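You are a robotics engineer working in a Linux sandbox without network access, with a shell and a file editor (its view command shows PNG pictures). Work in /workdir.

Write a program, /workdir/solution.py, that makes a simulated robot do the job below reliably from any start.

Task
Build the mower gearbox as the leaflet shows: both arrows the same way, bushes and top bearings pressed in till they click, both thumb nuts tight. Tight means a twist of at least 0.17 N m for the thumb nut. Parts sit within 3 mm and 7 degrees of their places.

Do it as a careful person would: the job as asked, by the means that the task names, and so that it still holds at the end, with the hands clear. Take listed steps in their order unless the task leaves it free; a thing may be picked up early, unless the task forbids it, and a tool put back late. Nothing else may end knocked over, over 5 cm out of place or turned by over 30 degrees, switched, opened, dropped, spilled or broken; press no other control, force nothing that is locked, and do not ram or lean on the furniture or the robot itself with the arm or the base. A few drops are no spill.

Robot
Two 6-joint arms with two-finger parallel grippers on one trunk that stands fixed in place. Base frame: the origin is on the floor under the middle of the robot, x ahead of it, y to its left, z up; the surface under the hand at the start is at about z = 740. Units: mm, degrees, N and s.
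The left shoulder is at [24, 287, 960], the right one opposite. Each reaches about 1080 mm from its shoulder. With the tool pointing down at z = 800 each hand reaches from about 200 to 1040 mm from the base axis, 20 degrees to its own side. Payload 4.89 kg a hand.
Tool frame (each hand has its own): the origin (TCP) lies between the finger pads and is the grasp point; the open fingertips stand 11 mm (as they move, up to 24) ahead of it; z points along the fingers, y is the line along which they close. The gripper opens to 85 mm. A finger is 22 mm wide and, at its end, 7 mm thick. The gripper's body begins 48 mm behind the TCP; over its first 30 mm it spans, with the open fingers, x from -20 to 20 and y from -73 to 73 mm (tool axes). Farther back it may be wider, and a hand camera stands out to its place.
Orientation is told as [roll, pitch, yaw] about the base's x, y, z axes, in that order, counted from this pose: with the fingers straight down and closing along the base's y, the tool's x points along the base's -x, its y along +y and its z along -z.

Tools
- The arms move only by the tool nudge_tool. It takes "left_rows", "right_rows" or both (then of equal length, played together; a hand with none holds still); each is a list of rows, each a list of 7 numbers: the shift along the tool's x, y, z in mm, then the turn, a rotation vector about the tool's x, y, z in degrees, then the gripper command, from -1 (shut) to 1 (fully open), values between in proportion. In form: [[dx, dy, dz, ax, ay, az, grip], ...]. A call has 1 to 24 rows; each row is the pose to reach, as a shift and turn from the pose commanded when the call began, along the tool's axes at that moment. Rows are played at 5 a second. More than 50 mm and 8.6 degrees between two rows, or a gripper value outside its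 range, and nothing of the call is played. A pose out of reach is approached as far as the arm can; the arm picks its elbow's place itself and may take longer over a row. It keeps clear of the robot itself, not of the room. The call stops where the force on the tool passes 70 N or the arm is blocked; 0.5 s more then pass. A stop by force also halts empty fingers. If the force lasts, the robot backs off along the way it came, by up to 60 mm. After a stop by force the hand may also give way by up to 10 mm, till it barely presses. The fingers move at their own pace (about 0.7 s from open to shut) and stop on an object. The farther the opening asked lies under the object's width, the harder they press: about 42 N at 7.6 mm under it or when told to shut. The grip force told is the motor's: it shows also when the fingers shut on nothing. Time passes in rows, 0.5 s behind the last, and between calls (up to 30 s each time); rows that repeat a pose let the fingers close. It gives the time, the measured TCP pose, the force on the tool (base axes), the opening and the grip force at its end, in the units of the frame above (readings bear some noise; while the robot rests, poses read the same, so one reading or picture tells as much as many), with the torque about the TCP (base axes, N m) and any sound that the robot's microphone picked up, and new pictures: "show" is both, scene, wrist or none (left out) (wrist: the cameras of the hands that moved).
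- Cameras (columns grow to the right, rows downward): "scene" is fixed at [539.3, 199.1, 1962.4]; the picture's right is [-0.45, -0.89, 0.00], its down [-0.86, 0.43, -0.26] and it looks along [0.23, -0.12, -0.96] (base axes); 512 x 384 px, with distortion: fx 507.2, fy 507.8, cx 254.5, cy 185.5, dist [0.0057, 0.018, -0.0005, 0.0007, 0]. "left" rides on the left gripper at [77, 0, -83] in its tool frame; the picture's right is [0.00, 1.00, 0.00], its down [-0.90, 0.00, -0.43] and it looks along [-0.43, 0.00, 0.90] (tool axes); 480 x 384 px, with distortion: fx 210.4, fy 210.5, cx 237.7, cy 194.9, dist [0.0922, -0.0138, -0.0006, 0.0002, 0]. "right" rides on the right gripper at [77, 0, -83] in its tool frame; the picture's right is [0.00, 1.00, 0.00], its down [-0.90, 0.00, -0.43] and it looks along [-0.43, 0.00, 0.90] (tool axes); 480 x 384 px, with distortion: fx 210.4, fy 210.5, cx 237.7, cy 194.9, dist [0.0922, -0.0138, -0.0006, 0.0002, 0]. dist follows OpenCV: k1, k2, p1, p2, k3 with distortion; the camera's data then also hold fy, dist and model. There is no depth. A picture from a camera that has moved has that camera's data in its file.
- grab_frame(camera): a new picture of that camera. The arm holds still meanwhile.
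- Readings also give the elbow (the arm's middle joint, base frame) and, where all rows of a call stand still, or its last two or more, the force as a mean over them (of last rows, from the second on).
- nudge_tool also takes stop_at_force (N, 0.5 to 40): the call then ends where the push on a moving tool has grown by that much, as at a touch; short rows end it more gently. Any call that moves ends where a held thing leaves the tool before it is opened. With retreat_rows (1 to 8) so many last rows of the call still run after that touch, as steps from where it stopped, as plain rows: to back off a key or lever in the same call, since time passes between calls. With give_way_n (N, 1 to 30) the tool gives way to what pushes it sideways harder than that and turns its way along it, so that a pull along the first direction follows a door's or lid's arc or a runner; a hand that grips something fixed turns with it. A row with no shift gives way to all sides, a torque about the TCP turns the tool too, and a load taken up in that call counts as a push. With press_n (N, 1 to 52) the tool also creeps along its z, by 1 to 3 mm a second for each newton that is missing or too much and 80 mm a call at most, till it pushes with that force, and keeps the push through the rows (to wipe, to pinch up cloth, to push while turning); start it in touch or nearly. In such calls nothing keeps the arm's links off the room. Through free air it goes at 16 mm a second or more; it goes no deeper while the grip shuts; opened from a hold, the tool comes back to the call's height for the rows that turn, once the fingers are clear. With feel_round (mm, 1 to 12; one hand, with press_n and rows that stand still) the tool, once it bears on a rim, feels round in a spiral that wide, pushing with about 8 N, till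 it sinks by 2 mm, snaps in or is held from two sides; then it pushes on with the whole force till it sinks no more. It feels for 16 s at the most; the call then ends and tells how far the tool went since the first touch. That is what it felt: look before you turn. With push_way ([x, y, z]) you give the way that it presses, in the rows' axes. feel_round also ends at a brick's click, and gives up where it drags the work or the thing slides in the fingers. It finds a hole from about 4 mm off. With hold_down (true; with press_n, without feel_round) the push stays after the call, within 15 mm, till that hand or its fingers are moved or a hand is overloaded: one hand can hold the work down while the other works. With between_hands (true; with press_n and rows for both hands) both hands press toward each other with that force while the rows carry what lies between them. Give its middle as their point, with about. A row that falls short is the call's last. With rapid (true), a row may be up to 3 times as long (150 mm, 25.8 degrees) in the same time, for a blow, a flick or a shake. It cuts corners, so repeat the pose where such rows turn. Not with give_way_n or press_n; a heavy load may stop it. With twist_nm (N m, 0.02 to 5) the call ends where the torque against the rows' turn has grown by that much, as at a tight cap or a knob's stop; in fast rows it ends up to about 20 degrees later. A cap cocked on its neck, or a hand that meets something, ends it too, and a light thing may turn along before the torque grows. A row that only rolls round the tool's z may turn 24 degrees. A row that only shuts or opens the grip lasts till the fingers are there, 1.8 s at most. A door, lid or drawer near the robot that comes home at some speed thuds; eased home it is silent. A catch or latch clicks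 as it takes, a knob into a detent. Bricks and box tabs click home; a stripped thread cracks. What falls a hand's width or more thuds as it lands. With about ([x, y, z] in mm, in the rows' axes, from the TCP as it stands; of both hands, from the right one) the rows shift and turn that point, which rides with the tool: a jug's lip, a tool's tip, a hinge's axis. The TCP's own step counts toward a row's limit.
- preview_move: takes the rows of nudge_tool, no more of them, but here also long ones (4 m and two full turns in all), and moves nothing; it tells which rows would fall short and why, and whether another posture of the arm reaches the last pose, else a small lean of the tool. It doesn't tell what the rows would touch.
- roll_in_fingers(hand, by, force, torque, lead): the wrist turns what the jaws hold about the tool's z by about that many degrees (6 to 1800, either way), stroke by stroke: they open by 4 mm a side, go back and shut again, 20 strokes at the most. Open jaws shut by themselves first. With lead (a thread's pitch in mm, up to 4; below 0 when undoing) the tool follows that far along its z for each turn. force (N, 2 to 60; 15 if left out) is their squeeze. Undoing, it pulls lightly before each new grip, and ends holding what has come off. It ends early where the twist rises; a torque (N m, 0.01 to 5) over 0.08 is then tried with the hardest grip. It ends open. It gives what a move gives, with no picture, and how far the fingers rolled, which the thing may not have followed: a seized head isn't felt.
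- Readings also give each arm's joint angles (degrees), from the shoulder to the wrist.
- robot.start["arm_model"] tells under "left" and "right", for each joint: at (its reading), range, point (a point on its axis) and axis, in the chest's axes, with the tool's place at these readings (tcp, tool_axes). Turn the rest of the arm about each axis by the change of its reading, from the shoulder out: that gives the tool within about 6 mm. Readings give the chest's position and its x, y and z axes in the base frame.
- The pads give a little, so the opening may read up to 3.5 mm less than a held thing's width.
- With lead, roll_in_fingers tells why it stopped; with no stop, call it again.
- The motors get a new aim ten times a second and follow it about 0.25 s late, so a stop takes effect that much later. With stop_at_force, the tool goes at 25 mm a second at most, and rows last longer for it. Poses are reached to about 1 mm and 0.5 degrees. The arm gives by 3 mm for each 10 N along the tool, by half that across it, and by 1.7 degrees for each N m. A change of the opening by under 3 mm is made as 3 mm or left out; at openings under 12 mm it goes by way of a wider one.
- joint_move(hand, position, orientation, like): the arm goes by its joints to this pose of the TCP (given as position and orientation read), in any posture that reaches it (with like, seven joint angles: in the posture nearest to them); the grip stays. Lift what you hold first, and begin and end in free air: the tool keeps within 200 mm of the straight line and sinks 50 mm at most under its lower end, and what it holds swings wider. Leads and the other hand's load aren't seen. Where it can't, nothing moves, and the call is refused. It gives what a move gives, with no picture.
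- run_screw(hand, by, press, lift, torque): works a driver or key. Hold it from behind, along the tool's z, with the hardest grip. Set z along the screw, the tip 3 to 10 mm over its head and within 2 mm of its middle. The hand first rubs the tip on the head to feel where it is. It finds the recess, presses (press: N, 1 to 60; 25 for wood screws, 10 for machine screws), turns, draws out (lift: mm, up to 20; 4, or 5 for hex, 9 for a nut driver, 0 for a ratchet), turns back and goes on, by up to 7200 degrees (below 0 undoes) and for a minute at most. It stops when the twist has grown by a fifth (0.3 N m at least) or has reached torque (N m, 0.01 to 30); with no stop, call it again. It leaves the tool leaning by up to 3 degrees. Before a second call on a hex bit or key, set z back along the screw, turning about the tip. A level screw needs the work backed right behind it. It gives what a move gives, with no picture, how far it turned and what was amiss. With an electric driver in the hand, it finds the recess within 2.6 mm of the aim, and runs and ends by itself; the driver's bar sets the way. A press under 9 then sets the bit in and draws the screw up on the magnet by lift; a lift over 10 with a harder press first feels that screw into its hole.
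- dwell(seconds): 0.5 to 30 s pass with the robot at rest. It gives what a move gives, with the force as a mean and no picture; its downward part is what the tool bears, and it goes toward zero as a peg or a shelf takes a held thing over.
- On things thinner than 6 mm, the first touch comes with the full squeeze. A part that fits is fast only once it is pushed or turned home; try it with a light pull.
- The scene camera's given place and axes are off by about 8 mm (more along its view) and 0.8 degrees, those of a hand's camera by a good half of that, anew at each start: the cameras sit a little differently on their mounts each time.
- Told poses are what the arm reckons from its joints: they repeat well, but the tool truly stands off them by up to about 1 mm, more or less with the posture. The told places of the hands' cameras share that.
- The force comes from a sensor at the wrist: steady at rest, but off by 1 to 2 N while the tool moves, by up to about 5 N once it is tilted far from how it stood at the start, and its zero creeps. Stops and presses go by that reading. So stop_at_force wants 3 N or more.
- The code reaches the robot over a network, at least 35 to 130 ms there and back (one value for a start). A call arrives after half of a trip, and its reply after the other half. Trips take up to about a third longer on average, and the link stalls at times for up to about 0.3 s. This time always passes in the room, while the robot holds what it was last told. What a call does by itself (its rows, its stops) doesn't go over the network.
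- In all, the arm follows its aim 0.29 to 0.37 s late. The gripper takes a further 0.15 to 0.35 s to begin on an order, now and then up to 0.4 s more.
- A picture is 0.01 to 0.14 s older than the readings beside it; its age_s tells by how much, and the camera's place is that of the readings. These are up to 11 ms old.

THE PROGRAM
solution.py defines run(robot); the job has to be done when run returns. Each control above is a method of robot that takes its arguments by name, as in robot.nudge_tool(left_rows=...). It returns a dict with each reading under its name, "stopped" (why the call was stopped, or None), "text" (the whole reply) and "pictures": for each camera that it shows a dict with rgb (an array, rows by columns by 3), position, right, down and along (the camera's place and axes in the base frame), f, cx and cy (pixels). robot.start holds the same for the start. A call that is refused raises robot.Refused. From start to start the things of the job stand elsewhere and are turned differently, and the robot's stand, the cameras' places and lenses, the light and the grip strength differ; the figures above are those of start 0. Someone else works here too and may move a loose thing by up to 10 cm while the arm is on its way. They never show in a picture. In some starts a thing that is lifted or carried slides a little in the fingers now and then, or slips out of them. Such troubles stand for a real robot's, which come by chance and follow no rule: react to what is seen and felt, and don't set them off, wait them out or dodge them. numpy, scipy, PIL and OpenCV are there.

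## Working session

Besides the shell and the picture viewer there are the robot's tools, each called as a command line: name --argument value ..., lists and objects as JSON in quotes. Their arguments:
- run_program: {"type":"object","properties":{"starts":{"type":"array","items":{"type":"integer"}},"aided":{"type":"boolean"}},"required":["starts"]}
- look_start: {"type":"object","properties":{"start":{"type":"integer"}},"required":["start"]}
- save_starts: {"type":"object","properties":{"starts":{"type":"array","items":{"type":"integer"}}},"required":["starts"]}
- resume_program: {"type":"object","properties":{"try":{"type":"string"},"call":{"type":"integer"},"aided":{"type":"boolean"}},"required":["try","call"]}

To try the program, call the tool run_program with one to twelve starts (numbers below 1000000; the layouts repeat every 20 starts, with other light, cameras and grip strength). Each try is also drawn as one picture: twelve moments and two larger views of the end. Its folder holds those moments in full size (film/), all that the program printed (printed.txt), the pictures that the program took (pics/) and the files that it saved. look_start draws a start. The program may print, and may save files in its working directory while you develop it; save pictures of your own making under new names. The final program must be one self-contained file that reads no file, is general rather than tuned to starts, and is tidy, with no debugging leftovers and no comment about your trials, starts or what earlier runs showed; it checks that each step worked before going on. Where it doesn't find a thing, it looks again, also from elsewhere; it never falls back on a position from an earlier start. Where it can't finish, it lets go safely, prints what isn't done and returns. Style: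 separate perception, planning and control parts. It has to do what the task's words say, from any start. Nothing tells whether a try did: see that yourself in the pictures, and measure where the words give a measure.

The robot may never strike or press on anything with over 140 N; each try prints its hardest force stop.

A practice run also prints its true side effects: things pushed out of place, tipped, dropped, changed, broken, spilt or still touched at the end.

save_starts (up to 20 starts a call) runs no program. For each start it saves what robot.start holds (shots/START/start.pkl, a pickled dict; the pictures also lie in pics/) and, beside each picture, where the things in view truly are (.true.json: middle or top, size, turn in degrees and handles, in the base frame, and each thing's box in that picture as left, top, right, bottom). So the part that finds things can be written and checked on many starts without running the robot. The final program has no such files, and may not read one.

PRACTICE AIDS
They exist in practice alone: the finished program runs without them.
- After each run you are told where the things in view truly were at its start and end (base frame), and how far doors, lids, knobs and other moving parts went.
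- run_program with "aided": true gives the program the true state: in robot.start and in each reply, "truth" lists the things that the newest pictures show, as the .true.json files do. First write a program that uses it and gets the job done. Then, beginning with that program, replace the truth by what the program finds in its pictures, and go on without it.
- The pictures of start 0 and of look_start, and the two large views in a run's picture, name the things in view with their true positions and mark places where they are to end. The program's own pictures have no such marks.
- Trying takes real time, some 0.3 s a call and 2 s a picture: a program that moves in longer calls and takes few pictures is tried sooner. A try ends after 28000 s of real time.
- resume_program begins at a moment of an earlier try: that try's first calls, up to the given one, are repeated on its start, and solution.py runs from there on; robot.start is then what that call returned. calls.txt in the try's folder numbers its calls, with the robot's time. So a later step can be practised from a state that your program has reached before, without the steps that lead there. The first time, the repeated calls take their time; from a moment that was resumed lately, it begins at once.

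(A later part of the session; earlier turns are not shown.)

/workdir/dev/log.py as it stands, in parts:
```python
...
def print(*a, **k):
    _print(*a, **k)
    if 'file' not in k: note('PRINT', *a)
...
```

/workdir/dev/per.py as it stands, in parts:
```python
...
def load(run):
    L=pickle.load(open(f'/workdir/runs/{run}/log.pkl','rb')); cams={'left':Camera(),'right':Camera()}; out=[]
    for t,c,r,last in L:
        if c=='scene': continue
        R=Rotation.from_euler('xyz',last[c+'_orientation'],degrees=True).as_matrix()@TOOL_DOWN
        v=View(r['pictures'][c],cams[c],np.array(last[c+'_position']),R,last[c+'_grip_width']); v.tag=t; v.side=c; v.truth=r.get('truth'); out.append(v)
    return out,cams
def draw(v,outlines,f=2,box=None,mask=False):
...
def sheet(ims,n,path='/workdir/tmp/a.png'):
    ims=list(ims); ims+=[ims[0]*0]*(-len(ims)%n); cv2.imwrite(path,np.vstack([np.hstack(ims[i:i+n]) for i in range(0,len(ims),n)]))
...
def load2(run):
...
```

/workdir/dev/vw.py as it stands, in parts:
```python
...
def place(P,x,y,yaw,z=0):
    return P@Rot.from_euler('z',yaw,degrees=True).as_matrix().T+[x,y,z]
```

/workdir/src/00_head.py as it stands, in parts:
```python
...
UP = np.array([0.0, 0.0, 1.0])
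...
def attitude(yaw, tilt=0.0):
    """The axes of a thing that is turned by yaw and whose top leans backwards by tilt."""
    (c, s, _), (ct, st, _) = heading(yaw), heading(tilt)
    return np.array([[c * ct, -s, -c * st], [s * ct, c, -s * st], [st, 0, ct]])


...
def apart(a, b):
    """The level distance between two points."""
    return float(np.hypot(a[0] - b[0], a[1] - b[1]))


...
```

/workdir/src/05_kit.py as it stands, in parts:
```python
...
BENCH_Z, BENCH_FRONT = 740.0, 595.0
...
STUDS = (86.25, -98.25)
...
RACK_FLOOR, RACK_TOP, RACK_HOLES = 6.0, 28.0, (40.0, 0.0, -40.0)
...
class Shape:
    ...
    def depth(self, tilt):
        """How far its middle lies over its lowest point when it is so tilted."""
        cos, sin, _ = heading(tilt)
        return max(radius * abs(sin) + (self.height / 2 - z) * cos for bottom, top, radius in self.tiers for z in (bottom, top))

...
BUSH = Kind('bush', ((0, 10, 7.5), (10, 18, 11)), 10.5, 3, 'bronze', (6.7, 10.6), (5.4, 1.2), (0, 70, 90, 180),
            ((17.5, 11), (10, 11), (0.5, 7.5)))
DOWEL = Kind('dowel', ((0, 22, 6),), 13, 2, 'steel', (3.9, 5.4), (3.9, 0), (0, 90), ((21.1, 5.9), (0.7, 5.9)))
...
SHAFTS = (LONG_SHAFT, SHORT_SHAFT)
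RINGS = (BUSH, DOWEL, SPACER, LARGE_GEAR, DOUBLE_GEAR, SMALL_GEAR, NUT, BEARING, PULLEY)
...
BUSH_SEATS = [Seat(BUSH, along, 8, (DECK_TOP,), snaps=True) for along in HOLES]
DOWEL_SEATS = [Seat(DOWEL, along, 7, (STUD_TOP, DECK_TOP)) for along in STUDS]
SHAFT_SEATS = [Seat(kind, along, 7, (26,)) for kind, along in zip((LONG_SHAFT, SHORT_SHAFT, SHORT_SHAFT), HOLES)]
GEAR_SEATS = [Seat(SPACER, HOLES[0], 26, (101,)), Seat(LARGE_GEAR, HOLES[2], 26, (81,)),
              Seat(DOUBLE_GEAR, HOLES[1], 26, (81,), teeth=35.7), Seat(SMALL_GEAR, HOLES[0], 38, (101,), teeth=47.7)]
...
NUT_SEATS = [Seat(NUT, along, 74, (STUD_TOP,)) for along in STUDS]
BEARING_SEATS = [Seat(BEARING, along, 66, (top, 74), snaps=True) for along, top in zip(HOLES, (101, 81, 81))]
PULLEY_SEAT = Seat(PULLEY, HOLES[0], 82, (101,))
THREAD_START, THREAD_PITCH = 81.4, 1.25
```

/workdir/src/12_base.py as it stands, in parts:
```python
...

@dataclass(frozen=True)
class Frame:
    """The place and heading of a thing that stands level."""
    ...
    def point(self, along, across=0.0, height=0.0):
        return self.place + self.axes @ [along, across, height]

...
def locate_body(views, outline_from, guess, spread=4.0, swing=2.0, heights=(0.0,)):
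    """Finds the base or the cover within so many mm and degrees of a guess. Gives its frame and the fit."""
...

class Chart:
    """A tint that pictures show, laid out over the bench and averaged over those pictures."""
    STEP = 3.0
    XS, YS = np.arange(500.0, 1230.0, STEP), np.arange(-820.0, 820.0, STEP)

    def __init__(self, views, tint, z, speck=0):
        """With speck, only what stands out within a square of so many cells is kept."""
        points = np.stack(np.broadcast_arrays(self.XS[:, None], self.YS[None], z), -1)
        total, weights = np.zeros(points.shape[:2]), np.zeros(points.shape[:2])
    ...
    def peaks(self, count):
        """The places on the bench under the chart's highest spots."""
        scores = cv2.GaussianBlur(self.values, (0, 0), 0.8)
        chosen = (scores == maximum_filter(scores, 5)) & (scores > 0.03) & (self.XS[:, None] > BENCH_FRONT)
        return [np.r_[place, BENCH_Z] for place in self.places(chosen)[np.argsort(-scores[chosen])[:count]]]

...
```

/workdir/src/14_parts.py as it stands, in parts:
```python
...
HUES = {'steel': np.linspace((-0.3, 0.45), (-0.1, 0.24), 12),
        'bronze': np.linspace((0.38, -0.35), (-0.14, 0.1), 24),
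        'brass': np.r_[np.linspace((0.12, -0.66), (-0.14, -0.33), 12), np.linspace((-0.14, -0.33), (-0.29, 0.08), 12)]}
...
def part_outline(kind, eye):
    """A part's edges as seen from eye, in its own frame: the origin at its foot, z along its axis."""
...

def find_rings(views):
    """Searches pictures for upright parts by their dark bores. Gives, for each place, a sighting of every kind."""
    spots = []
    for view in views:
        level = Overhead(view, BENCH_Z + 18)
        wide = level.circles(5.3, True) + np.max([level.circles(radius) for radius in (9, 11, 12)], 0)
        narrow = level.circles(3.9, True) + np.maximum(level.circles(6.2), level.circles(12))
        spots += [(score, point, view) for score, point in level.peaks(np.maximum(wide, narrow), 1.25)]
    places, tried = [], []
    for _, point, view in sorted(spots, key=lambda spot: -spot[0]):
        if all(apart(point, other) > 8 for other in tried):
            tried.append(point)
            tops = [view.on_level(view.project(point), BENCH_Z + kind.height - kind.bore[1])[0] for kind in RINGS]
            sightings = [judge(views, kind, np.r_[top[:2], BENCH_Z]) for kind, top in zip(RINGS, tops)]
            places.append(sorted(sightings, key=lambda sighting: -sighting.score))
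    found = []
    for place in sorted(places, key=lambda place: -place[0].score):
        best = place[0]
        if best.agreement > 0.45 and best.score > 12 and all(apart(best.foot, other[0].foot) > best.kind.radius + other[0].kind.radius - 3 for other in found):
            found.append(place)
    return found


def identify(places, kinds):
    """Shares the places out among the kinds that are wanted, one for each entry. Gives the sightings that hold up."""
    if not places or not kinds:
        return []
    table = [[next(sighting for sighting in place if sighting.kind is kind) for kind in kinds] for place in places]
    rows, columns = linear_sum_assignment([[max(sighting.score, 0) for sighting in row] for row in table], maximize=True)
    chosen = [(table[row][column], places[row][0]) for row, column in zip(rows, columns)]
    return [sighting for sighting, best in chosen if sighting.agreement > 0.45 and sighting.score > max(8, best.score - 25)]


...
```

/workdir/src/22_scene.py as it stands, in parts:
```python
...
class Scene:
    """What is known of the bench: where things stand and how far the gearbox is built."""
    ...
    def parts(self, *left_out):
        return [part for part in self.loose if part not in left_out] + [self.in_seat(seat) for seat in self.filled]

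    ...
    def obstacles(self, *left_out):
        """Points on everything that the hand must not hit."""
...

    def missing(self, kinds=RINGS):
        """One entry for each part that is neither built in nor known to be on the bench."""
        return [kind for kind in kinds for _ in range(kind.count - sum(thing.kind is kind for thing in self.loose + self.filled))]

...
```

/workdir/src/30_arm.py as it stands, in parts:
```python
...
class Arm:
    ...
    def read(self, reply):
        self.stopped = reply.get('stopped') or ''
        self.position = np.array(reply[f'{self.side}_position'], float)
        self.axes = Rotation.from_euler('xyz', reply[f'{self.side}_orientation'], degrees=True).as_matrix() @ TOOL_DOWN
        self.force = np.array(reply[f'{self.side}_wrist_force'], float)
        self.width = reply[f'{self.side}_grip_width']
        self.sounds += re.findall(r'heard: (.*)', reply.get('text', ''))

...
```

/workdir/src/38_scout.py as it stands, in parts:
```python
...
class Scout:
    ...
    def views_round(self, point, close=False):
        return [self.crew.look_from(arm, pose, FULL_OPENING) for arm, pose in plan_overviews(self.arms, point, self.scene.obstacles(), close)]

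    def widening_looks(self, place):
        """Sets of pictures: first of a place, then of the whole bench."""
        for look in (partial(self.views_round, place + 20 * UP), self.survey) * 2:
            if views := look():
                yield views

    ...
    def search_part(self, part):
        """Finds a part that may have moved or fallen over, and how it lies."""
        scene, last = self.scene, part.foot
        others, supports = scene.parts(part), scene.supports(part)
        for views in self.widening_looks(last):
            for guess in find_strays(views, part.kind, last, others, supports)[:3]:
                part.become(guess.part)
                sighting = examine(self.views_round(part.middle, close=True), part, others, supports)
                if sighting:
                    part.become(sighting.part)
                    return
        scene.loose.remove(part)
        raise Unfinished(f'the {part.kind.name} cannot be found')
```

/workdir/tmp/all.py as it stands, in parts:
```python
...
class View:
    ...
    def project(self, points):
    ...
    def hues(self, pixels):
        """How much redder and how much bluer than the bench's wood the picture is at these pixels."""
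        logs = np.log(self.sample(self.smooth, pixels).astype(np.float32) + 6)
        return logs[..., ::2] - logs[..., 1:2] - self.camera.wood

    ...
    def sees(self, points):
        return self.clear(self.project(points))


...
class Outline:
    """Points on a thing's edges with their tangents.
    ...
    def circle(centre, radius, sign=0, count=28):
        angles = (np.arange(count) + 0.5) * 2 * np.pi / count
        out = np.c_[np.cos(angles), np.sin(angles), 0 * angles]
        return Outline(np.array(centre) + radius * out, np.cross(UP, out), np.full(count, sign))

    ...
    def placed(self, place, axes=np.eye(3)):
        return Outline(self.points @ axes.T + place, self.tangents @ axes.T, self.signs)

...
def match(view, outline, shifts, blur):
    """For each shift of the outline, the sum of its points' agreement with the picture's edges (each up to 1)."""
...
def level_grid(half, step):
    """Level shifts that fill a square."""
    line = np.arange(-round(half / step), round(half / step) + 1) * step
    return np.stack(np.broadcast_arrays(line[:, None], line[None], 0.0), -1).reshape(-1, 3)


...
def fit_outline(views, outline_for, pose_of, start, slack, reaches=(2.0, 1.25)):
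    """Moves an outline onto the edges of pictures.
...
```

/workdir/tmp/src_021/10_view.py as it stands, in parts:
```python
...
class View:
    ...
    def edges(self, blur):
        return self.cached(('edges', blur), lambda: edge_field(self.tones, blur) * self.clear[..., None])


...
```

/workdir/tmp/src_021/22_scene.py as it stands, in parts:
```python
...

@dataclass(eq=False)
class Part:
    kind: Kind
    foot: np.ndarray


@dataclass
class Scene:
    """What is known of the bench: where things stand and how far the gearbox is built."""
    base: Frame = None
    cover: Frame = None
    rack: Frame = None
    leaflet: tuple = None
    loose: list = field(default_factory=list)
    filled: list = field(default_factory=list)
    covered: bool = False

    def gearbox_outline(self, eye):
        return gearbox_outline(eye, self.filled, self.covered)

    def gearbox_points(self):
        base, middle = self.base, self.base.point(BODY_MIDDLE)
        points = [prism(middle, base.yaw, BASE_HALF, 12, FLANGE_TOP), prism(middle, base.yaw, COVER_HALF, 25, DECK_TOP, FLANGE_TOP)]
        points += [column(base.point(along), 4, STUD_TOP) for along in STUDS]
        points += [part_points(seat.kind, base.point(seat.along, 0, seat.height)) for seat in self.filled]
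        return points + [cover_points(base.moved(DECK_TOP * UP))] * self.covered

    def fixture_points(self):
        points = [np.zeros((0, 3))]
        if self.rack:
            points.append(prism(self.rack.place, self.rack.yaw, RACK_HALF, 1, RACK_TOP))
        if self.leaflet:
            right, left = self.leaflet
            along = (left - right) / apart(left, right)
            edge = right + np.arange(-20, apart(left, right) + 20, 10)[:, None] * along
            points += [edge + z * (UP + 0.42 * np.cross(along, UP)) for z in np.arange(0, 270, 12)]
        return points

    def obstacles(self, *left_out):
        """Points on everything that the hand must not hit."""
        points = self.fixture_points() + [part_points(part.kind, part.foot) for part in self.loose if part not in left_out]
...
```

```bash
cd /workdir; python3 - <<'EOF'
s=open('src/14_parts.py').read()
a=s.index('@dataclass\nclass Sighting:'); b=s.index('def find_rings(views):')
new='''@dataclass(eq=False)
class Part:
    """A part as it stands or lies. Its foot is the point under its middle, as low as its lowest point."""
    kind: Kind
    foot: np.ndarray
    yaw: float = 0.0
    tilt: float = 0.0

    @property
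    def axes(self):
        return attitude(self.yaw, self.tilt)

    @property
    def middle(self):
        return self.foot + self.kind.depth(self.tilt) * UP

    @property
    def origin(self):
        return self.middle - self.kind.height / 2 * self.axes[:, 2]

    def outline(self, eye):
        axes, origin = self.axes, self.origin
        return part_outline(self.kind, (eye - origin) @ axes).placed(origin, axes)

    def become(self, other):
        self.foot, self.yaw, self.tilt = other.foot, other.yaw, other.tilt


@dataclass
class Sighting:
    """How well a part explains the pictures."""
    part: Part
    agreement: float
    score: float


def looks_like(views, points, metal):
    """A score for the points being of this metal. Glints wash colours out, so the warmest picture counts."""
    warmest = min((np.median(view.hues(view.project(points)), 0) for view in views), key=lambda hue: hue[1])
    return max(10 - 130 * np.linalg.norm(HUES[metal] - warmest, axis=1).min(), -16)


def level_faces(kind):
    """Circles on those upper faces of a part that are wide enough to show its colour: height, radius."""
    top = [(kind.height, np.mean(kind.face))] * (kind is not DOWEL)
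    return top + [(z, 20) for _, z, radius in kind.tiers if radius >= 25]


def views_on(views, point, count):
    """The nearest views that show a point."""
    return sorted((view for view in views if view.sees(point + level_grid(6, 6)).mean() > 0.7), key=lambda view: apart(view.eye, point))[:count]


def try_shifts(views, part, shifts, blur):
    """The shift of a part that suits the pictures' edges best."""
    outlines = [part.outline(view.eye) for view in views]
    sums = sum(match(view, outline, shifts, blur) for view, outline in zip(views, outlines))
    visible = sum(view.sees(outline.points).sum() for view, outline in zip(views, outlines))
    return Sighting(replace(part, foot=part.foot + shifts[sums.argmax()]), sums.max() / max(visible, 1), (sums.max() - 0.42 * visible) / len(views))


def judge(views, part):
    """Tries an upright part within 3 mm of its place, by its edges and its colour."""
    views = views_on(views, part.foot + part.kind.height * UP, 4)
    if not views:
        return Sighting(part, 0.0, -100.0)
    sighting = try_shifts(views, part, level_grid(3, 1.0), 0.8)
    for z, radius in level_faces(part.kind):
        sighting.score += looks_like(views, Outline.circle(sighting.part.foot + z * UP, radius).points, part.kind.metal)
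    return sighting


'''
s=s[:a]+new+s[b:]
s=s.replace("sightings = [judge(views, kind, np.r_[top[:2], BENCH_Z]) for kind, top in zip(RINGS, tops)]","sightings = [judge(views, Part(kind, np.r_[top[:2], BENCH_Z])) for kind, top in zip(RINGS, tops)]")
s=s.replace('''        best = place[0]
        if best.agreement > 0.45 and best.score > 12 and all(apart(best.foot, other[0].foot) > best.kind.radius + other[0].kind.radius - 3 for other in found):
''','''        best = place[0]
        if best.agreement > 0.45 and best.score > 12 and not any(overlap(best.part, other[0].part) for other in found):
''')
s=s.replace("def find_rings(views):",'''def overlap(a, b):
    return apart(a.foot, b.foot) < a.kind.radius + b.kind.radius - 3


def find_rings(views):''')
s=s.replace("next(sighting for sighting in place if sighting.kind is kind)","next(sighting for sighting in place if sighting.part.kind is kind)")
open('src/14_parts.py','w').write(s)

s=open('src/12_base.py').read()
s=s.replace('''class Chart:''','''def track_body(view, outline_from, guess):
    """Measures the base or the cover that should be about at the guess. Gives its frame, or None."""
    fits = []
    for spread, swing in ((1.0, 0.5), (4.0, 2.0), (25.0, 12.0)):
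        fits.append(locate_body([view], outline_from, guess, spread, swing))
        if fits[-1][1].share > 0.6:
            break
    frame, fit = max(fits, key=lambda pair: pair[1].share)
    return Frame(np.r_[frame.place[:2], guess.place[2]], frame.yaw) if fit.share > 0.48 and fit.count > 50 else None


class Chart:''')
open('src/12_base.py','w').write(s)
EOF
cat > src/16_strays.py <<'EOF'
# ----------------------------------------------------------------------------------------------
# Perception: parts that have been dropped or moved
# ----------------------------------------------------------------------------------------------

class Ground:
    """Where a stray part can be: on the bench or on what stands there, or upright in one of its perches."""

    def __init__(self, supports, perches, others):
        self.heights, self.tree = np.r_[supports[:, 2], BENCH_Z], cKDTree(supports[:, :2])
        self.perches, self.others = perches, others

    def under(self, points):
        nearest = self.tree.query(points[:, :2], 8, distance_upper_bound=5.0)[1]
        return np.c_[points[:, :2], self.heights[nearest].max(1)]

    def free(self, part):
        return all(np.linalg.norm(part.middle - other.middle) > 9 for other in self.others)


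def strangeness(hues):
    """How far a colour is from the wood's."""
    return np.clip((np.linalg.norm(hues, axis=-1) - 0.08) / 0.3, 0, 1)


def try_rests(views, kind, feet, blur):
    """Tries a part on these feet in every way that it can lie. Gives the sightings, the best one first."""
    middle = feet.mean(0)
    step = min(15.0, 360.0 / kind.height)
    ways = [(yaw, tilt) for tilt in kind.rests
            for yaw in np.arange(0, 360 - 180 * (kind.alike_both_ways and tilt == 90) if tilt % 180 else 1, step)]
    return sorted((try_shifts(views, Part(kind, middle, *way), feet - middle, blur) for way in ways), key=lambda sighting: -sighting.score)


def settle(views, part):
    """Fits a part's place and tilt to the pictures' edges."""
    kind, standing = part.kind, part.tilt % 180 == 0

    def pose_of(values):
        axes = attitude(*values[3:])
        return values[:3] - kind.height / 2 * axes[:, 2], axes

    def outline_for(view, values):
        origin, axes = pose_of(values)
        return part_outline(kind, (view.eye - origin) @ axes)

    slack = [3, 3, 1, 0.01, 0.01] if standing else [3, 3, 1, 10, 3]
    values = fit_outline(views, outline_for, pose_of, [*part.middle, part.yaw, part.tilt], slack, (2.5, 1.75, 1.25)).values
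    tilt = part.tilt if standing else values[4]
    foot = values[:3] - kind.depth(tilt) * UP
    return Part(kind, foot if abs(foot[2] - part.foot[2]) > 2.5 else np.r_[foot[:2], part.foot[2]], values[3], tilt)


def best_sighting(views, kind, feet, ground, count):
    """The part that suits the pictures best among all that can lie on these feet, or None."""
    middle = feet.mean(0)
    views = views_on(views, middle + 10 * UP, 4)
    if not views:
        return None
    sightings = try_rests(views, kind, feet, 1.5)
    perches = [part for part in ground.perches if apart(part.foot, middle) < np.ptp(feet[:, 0])]
    sightings += [try_shifts(views, part, level_grid(1, 1.0), 1.5) for part in perches]
    sightings = sorted((sighting for sighting in sightings if ground.free(sighting.part)), key=lambda sighting: -sighting.score)
    chosen = []
    for sighting in sightings:
        axis = sighting.part.axes[:, 2]
        if len(chosen) < count and all(axis @ other.axes[:, 2] < 0.94 or np.linalg.norm(other.foot - sighting.part.foot) > 6 for other in chosen):
            chosen.append(sighting.part)
    return max((try_shifts(views, settle(views, part), np.zeros((1, 3)), 0.8) for part in chosen), key=lambda sighting: sighting.score, default=None)


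def find_strays(views, kind, last, ground):
    """Searches pictures for a part that was last known to be at a place. Gives the likeliest sightings first."""
    level = BENCH_Z + min(kind.radius, kind.height / 2)
    specks = Chart(views, strangeness, level, 7 + 2 * int(kind.radius / 3)).peaks(60)
    specks = [speck for speck in specks if all(apart(speck, other.foot) > other.kind.radius + 3 for other in ground.others)]
    tiles = [speck + level_grid(6 + max(kind.radius, kind.height / 2) / 2, 2.0) for speck in specks[:14]]
    tiles += [last + shift + level_grid(18, 2.0) for shift in level_grid(36, 36)]
    sightings = [best_sighting(views, kind, ground.under(tile), ground, 1) for tile in tiles]
    found = []
    for sighting in sorted(filter(None, sightings), key=lambda sighting: -sighting.score):
        if sighting.agreement > 0.4 and all(apart(sighting.part.foot, other.part.foot) > 10 for other in found):
            found.append(sighting)
    return found


def examine(views, guess, ground):
    """Tells from close pictures how a part lies near a guess. Gives the part, or None if it is not there."""
    sighting = best_sighting(views, guess.kind, ground.under(guess.foot + level_grid(10, 1.5)), ground, 4)
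    return sighting.part if sighting and sighting.agreement > 0.55 else None


EOF
python3 - <<'EOF'
s=open('/workdir/src/22_scene.py').read()
s=s.replace('''    def missing(self, kinds=RINGS):''','''    def ground(self, part):
        """Where this part can have got to."""
        others = self.parts(part)
        points = replace(self, loose=[], leaflet=None, felt=[], filled=[seat for seat in self.filled if seat.kind not in SHAFTS]).obstacles()
        off_studs = np.min([np.linalg.norm(points[:, :2] - self.base.point(along)[:2], axis=1) for along in STUDS], 0) > 4.5
        perches = [Part(part.kind, self.base.point(seat.along, 0, height)) for seat in SEATS if seat.kind is part.kind and seat not in self.filled
                   for height in np.arange(seat.height, max(seat.entries[-1], seat.teeth) + 3, 2.0)]
        if self.rack and part.kind in SHAFTS:
            perches += [Part(part.kind, self.rack.point(x, 0, RACK_FLOOR)) for x in RACK_HOLES]
        return Ground(points[off_studs], perches, others)

    def missing(self, kinds=RINGS):''')
s=s.replace("for seat in SEATS if seat.kind is part.kind and seat not in self.filled\n                   for height in np.arange(seat.height, max(seat.entries[-1], seat.teeth) + 3, 2.0)]","for seat in SEATS if seat.kind is part.kind and seat not in self.filled\n                   for height in np.arange(seat.height, seat.height + 13, 2.0)]")
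open('/workdir/src/22_scene.py','w').write(s)
s=open('/workdir/src/05_kit.py').read()
s=s.replace("THREAD_START,","SEATS = BUSH_SEATS + DOWEL_SEATS + SHAFT_SEATS + GEAR_SEATS + NUT_SEATS + BEARING_SEATS + [PULLEY_SEAT]\nTHREAD_START,")
open('/workdir/src/05_kit.py','w').write(s)
s=open('/workdir/src/38_scout.py').read()
a=s.index('        scene, last = self.scene, part.foot\n'); b=s.index('        scene.loose.remove(part)\n        raise Unfinished')
s=s[:a]+'''        scene, last = self.scene, part.foot
        ground = scene.ground(part)
        for views in self.widening_looks(last):
            for guess in find_strays(views, part.kind, last, ground)[:3]:
                part.become(guess.part)
                if found := examine(self.views_round(part.middle, close=True), part, ground):
                    return part.become(found)
'''+s[b:]
open('/workdir/src/38_scout.py','w').write(s)
EOF
cat > dev/s1.py <<'EOF'
exec(open('/workdir/dev/per.py').read())
for run,lo,hi in (('021_start4',188,260),('021_start5',205,290)):
    vs,cams=load2(run)
    for v in vs:
        if lo<=v.call<=hi:
            print(run,v.call,v.side,v.step,v.eye.round(),[(t['centre'],t['tilt'],t['yaw']) for t in v.truth or [] if 'bush' in t['name'] and t['tilt']>5])
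EOF
python3 dev/s1.py
```

```text
021_start4 188 left putting in a bush [ 988.  313. 1000.] [([697.0, 58.0, 749.0], 180, 170.0)]
021_start4 190 left putting in a bush [993. 315. 999.] [([697.0, 58.0, 749.0], 180, 170.0)]
021_start4 192 left putting in a bush [874. 303. 969.] [([697.0, 58.0, 749.0], 180, 170.0)]
021_start4 196 right putting in a bush [ 730. -643.  989.] [([697.0, 58.0, 749.0], 180, 170.0)]
021_start4 198 right putting in a bush [ 731. -472.  989.] [([697.0, 58.0, 749.0], 180, 170.0)]
021_start4 200 right putting in a bush [ 731. -303.  989.] [([697.0, 58.0, 749.0], 180, 170.0)]
021_start4 202 right putting in a bush [ 731. -143.  990.] [([697.0, 58.0, 749.0], 180, 170.0)]
021_start4 204 right putting in a bush [ 844. -141.  989.] [([697.0, 58.0, 749.0], 180, 170.0)]
021_start4 206 right putting in a bush [ 843. -300.  990.] [([697.0, 58.0, 749.0], 180, 170.0)]
021_start4 208 right putting in a bush [ 844. -468.  990.] [([697.0, 58.0, 749.0], 180, 170.0)]
021_start4 210 right putting in a bush [ 844. -637.  989.] [([697.0, 58.0, 749.0], 180, 170.0)]
021_start4 212 right putting in a bush [ 964. -637. 1013.] [([697.0, 58.0, 749.0], 180, 170.0)]
021_start4 214 right putting in a bush [ 964. -468. 1013.] [([697.0, 58.0, 749.0], 180, 170.0)]
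021_start4 216 right putting in a bush [ 964. -301. 1013.] [([697.0, 58.0, 749.0], 180, 170.0)]
021_start4 218 right putting in a bush [ 965. -141. 1013.] [([697.0, 58.0, 749.0], 180, 170.0)]
021_start4 221 left putting in a bush [729. 505. 990.] [([697.0, 58.0, 749.0], 180, 170.0)]
021_start4 223 left putting in a bush [728. 326. 991.] [([697.0, 58.0, 749.0], 180, 170.0)]
021_start4 225 left putting in a bush [729. 145. 990.] [([697.0, 58.0, 749.0], 180, 170.0)]
021_start4 227 left putting in a bush [728. -34. 990.] [([697.0, 58.0, 749.0], 180, 170.0)]
021_start4 229 left putting in a bush [851. -24. 989.] [([697.0, 58.0, 749.0], 180, 170.0)]
021_start4 231 left putting in a bush [849. 156. 990.] [([697.0, 58.0, 749.0], 180, 170.0)]
021_start4 233 left putting in a bush [849. 336. 990.] [([697.0, 58.0, 749.0], 180, 170.0)]
021_start4 235 left putting in a bush [848. 515. 990.] [([697.0, 58.0, 749.0], 180, 170.0)]
021_start4 237 left putting in a bush [ 968.  514. 1014.] [([697.0, 58.0, 749.0], 180, 170.0)]
021_start4 239 left putting in a bush [ 969.  335. 1014.] [([697.0, 58.0, 749.0], 180, 170.0)]
021_start4 241 left putting in a bush [ 971.  156. 1014.] [([697.0, 58.0, 749.0], 180, 170.0)]
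021_start4 243 left putting in a bush [ 971.  -25. 1014.] [([697.0, 58.0, 749.0], 180, 170.0)]
021_start4 246 left putting in a bush [701.  62. 893.] [([697.0, 58.0, 749.0], 180, 170.0)]
021_start4 253 left putting in a bush [701.  62. 892.] [([697.0, 58.0, 749.0], 180, 170.0)]
021_start4 260 left putting in a bush [701.  62. 893.] [([697.0, 58.0, 749.0], 180, 170.0)]
021_start5 212 left putting in a bush [891. 269. 994.] [([895.0, 263.0, 749.0], 70, 55.0)]
021_start5 214 left putting in a bush [899. 270. 994.] [([895.0, 263.0, 749.0], 70, 55.0)]
021_start5 217 left putting in a bush [901. 272. 886.] [([895.0, 263.0, 749.0], 70, 55.0)]
021_start5 220 left putting in a bush [898. 262. 994.] [([895.0, 263.0, 749.0], 70, 55.0)]
021_start5 222 left putting in a bush [905. 262. 993.] [([895.0, 263.0, 749.0], 70, 55.0)]
021_start5 224 left putting in a bush [899. 272. 994.] [([895.0, 263.0, 749.0], 70, 55.0)]
021_start5 227 left putting in a bush [899. 271. 886.] [([895.0, 263.0, 749.0], 70, 55.0)]
021_start5 230 left putting in a bush [897. 262. 993.] [([895.0, 263.0, 749.0], 70, 55.0)]
021_start5 232 left putting in a bush [904. 262. 994.] [([895.0, 263.0, 749.0], 70, 55.0)]
021_start5 234 left putting in a bush [899. 271. 993.] [([895.0, 263.0, 749.0], 70, 55.0)]
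021_start5 237 left putting in a bush [898. 272. 886.] [([895.0, 263.0, 749.0], 70, 55.0)]
021_start5 240 left putting in a bush [897. 263. 993.] [([895.0, 263.0, 749.0], 70, 55.0)]
021_start5 242 left putting in a bush [904. 263. 993.] [([895.0, 263.0, 749.0], 70, 55.0)]
021_start5 245 left putting in a bush [900. 262. 886.] [([895.0, 263.0, 749.0], 70, 55.0)]
021_start5 248 left putting in a bush [898. 262. 994.] [([895.0, 263.0, 749.0], 70, 55.0)]
021_start5 250 left putting in a bush [905. 263. 993.] [([895.0, 263.0, 749.0], 70, 55.0)]
021_start5 252 left putting in a bush [899. 273. 993.] [([895.0, 263.0, 749.0], 70, 55.0)]
021_start5 255 left putting in a bush [899. 272. 887.] [([895.0, 263.0, 749.0], 70, 55.0)]
021_start5 258 left putting in a bush [897. 262. 993.] [([895.0, 263.0, 749.0], 70, 55.0)]
021_start5 260 left putting in a bush [904. 262. 993.] [([895.0, 263.0, 749.0], 70, 55.0)]
021_start5 262 left putting in a bush [898. 272. 993.] [([895.0, 263.0, 749.0], 70, 55.0)]
021_start5 265 left putting in a bush [898. 271. 886.] [([895.0, 263.0, 749.0], 70, 55.0)]
021_start5 268 left putting in a bush [897. 263. 993.] [([895.0, 263.0, 749.0], 70, 55.0)]
021_start5 270 left putting in a bush [904. 262. 993.] [([895.0, 263.0, 749.0], 70, 55.0)]
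021_start5 273 left putting in a bush [900. 261. 886.] [([895.0, 263.0, 749.0], 70, 55.0)]
```

```bash
cd /workdir; cat > dev/s1.py <<'EOF'
exec(open('/workdir/dev/per.py').read())
def scene_of(run,call):
    fs=sorted(glob.glob(f'/workdir/runs/{run}/state_*.pkl'),key=lambda f:int(f.split('_')[-1][:-4]))
    st=pickle.load(open([f for f in fs if int(f.split('_')[-1][:-4])<=call][-1],'rb')); s=st['scene']
    K={k.name:k for k in RINGS+SHAFTS}
    return Scene(*[s[k] and Frame(*s[k]) for k in('base','cover','rack')],s['leaflet'],[Part(K[n],f) for n,f in st['loose']],SEATS[:st['filled']])
ims=[]
for run,calls,last in (('021_start4',(225,227,231),(730,70,740)),('021_start5',(212,214,222),(900,270,740))):
    vs,cams=load2(run); vs=[v for v in vs if v.call in calls]; sc=scene_of(run,calls[0]); last=np.array(last,float)
    part=min((p for p in sc.loose if p.kind is BUSH),key=lambda p:apart(p.foot,last)); print(part.foot)
    t=time.time(); r=find_strays(vs,BUSH,last,sc.ground(part)); print(time.time()-t)
    for s in r[:5]: print(s.part.foot,round(s.part.yaw),round(s.part.tilt),round(s.agreement,2),round(s.score,1))
    ims+=[draw(v,[r[0].part.outline(v.eye)],6,(r[0].part.middle,30)) for v in vs]
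sheet(ims,3)
EOF
python3 dev/s1.py
```

```text
Traceback (most recent call last):
  File "/workdir/dev/s1.py", line 10, in <module>
    part=min((p for p in sc.loose if p.kind is BUSH),key=lambda p:apart(p.foot,last)); print(part.foot)
ValueError: min() iterable argument is empty
```

```bash
cd /workdir; python3 - <<'EOF'
s=open('dev/s1.py').read()
s=s.replace("part=min((p for p in sc.loose if p.kind is BUSH),key=lambda p:apart(p.foot,last)); print(part.foot)","sc.loose=[p for p in sc.loose if p.kind is not BUSH]; part=None")
s=s.replace("sc.ground(part)","sc.ground(Part(BUSH,last))")
open('dev/s1.py','w').write(s)
EOF
python3 dev/s1.py
```

```text
6.106435537338257
[696.49  59.1  740.  ] 0 180 0.69 26.8
6.0787060260772705
[830.01 -72.77 740.  ] 346 91 0.54 11.8
[837.6  -40.45 749.65] 347 87 0.5 6.7
[834.02 -54.77 740.  ] 348 88 0.47 4.6
[900.17 266.74 740.  ] 0 0 0.47 3.0
[1039.59   33.12  740.  ] 182 62 0.44 1.7
```

```bash
cd /workdir; cat >> dev/s1.py <<'EOF'
vs,cams=load2('021_start5'); vs=[v for v in vs if v.call in (212,214,217,222,245,227)]
p=Part(BUSH,np.array([895.,263,740]),0,70)
r=try_rests(vs,BUSH,p.foot+level_grid(6,1),0.8)
for s in r[:5]: print(s.part.foot,round(s.part.yaw),round(s.part.tilt),round(s.agreement,2),round(s.score,1))
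sheet([draw(v,[],6,(p.middle,25)) for v in vs]+[draw(v,[r[0].part.outline(v.eye)],6,(p.middle,25)) for v in vs],6)
EOF
python3 dev/s1.py
```

```text
6.425546884536743
[696.49  59.1  740.  ] 0 180 0.69 26.8
6.140331983566284
[830.01 -72.77 740.  ] 346 91 0.54 11.8
[837.6  -40.45 749.65] 347 87 0.5 6.7
[834.02 -54.77 740.  ] 348 88 0.47 4.6
[900.17 266.74 740.  ] 0 0 0.47 3.0
[1039.59   33.12  740.  ] 182 62 0.44 1.7
[900. 267. 740.] 0 0 0.43 0.7
[900. 266. 740.] 0 180 0.4 -2.0
[896. 263. 740.] 105 70 0.39 -2.9
[896. 263. 740.] 90 70 0.36 -5.6
[897. 263. 740.] 345 70 0.35 -5.7
```

View /workdir/tmp/a.png

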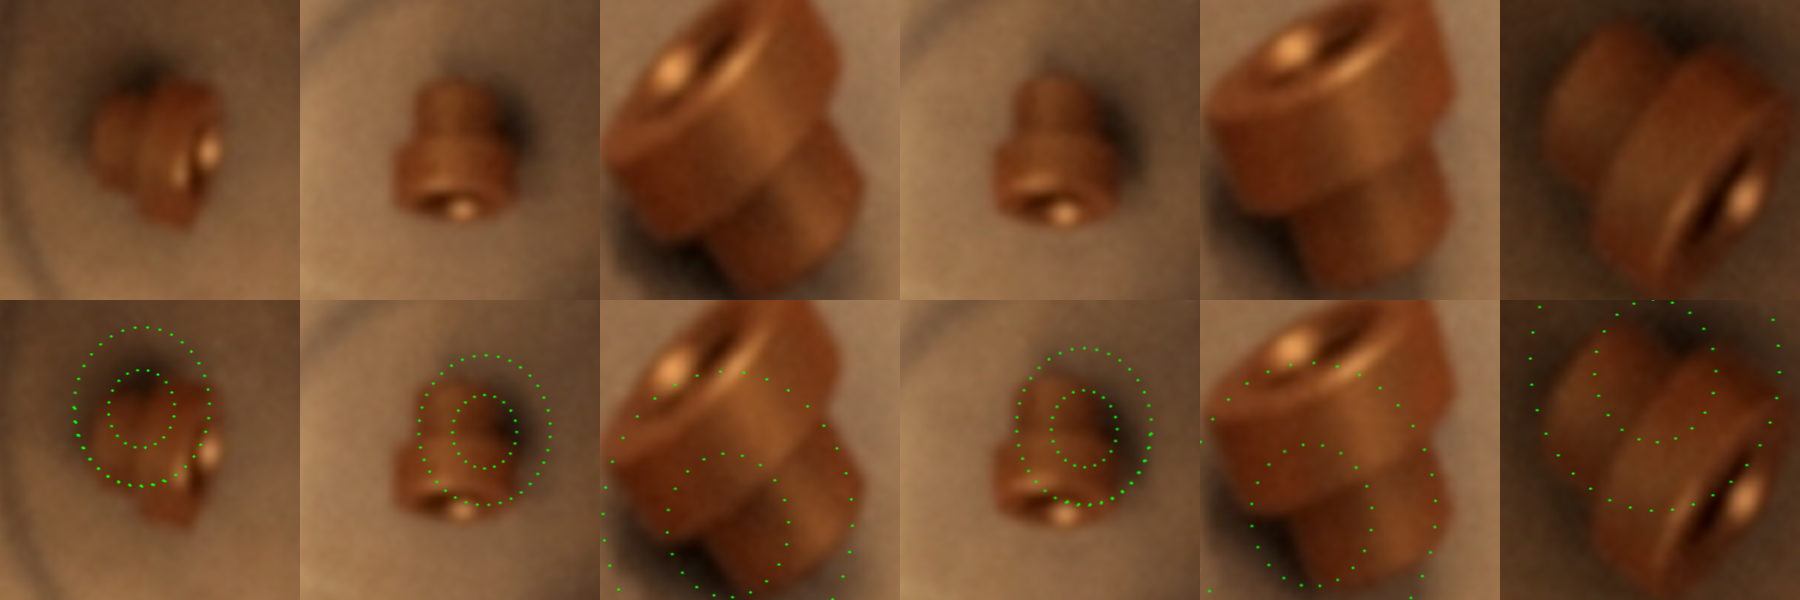

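```bash
cd /workdir; cat > dev/s2.py <<'EOF'
exec(open('/workdir/dev/per.py').read())
vs,cams=load2('021_start5'); vs=[v for v in vs if v.call in (212,214,217,222,245,227)]
p=Part(BUSH,np.array([895.,263,740]),0,70)
ims=[]
for v in vs:
    r=[s for s in try_rests([v],BUSH,p.foot+level_grid(6,1),0.8) if s.part.tilt==70]
    for s in r[:2]: print(v.call,s.part.foot,round(s.part.yaw),round(s.part.tilt),round(s.agreement,2),round(s.score,1))
    ims.append(draw(v,[r[0].part.outline(v.eye)],6,(p.middle,25)))
    print(v.axes[:,0].round(2), [t for t in v.truth if 'bush' in t['name'] and t['tilt']>5])
sheet(ims,6)
EOF
python3 dev/s2.py
```

```text
212 [896. 265. 740.] 195 70 0.35 -6.6
212 [896. 261. 740.] 345 70 0.35 -6.7
[ 0.33 -0.94 -0.  ] [{'name': 'bronze bush', 'centre': [895.0, 263.0, 749.0], 'size': [22.0, 21.0, 18.0], 'yaw': 55.0, 'tilt': 70, 'foot_top_z': [733.0, 765.0]}]
214 [896. 263. 740.] 225 70 0.43 0.5
214 [897. 263. 740.] 240 70 0.41 -1.2
[ 0.99  0.15 -0.01] [{'name': 'bronze bush', 'centre': [895.0, 263.0, 749.0], 'size': [22.0, 21.0, 18.0], 'yaw': 55.0, 'tilt': 70, 'foot_top_z': [733.0, 765.0]}]
217 [896. 263. 740.] 105 70 0.42 0.1
217 [897. 263. 740.] 345 70 0.38 -3.2
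[-0.86  0.52 -0.  ] [{'name': 'bronze bush', 'centre': [895.0, 263.0, 749.0], 'size': [22.0, 21.0, 18.0], 'yaw': 55.0, 'tilt': 70, 'foot_top_z': [733.0, 765.0]}]
222 [895. 263. 740.] 105 70 0.45 2.8
222 [896. 263. 740.] 225 70 0.42 0.4
[ 0.99  0.15 -0.  ] [{'name': 'bronze bush', 'centre': [895.0, 263.0, 749.0], 'size': [22.0, 21.0, 18.0], 'yaw': 55.0, 'tilt': 70, 'foot_top_z': [733.0, 765.0]}]
227 [896. 263. 740.] 105 70 0.41 -0.7
227 [896. 263. 740.] 90 70 0.39 -2.6
[-0.96  0.28 -0.  ] [{'name': 'bronze bush', 'centre': [895.0, 263.0, 749.0], 'size': [22.0, 21.0, 18.0], 'yaw': 55.0, 'tilt': 70, 'foot_top_z': [733.0, 765.0]}]
245 [894. 262. 740.] 105 70 0.48 6.3
245 [897. 263. 740.] 90 70 0.43 0.7
[ 0.69 -0.72 -0.01] [{'name': 'bronze bush', 'centre': [895.0, 263.0, 749.0], 'size': [22.0, 21.0, 18.0], 'yaw': 55.0, 'tilt': 70, 'foot_top_z': [733.0, 765.0]}]
```

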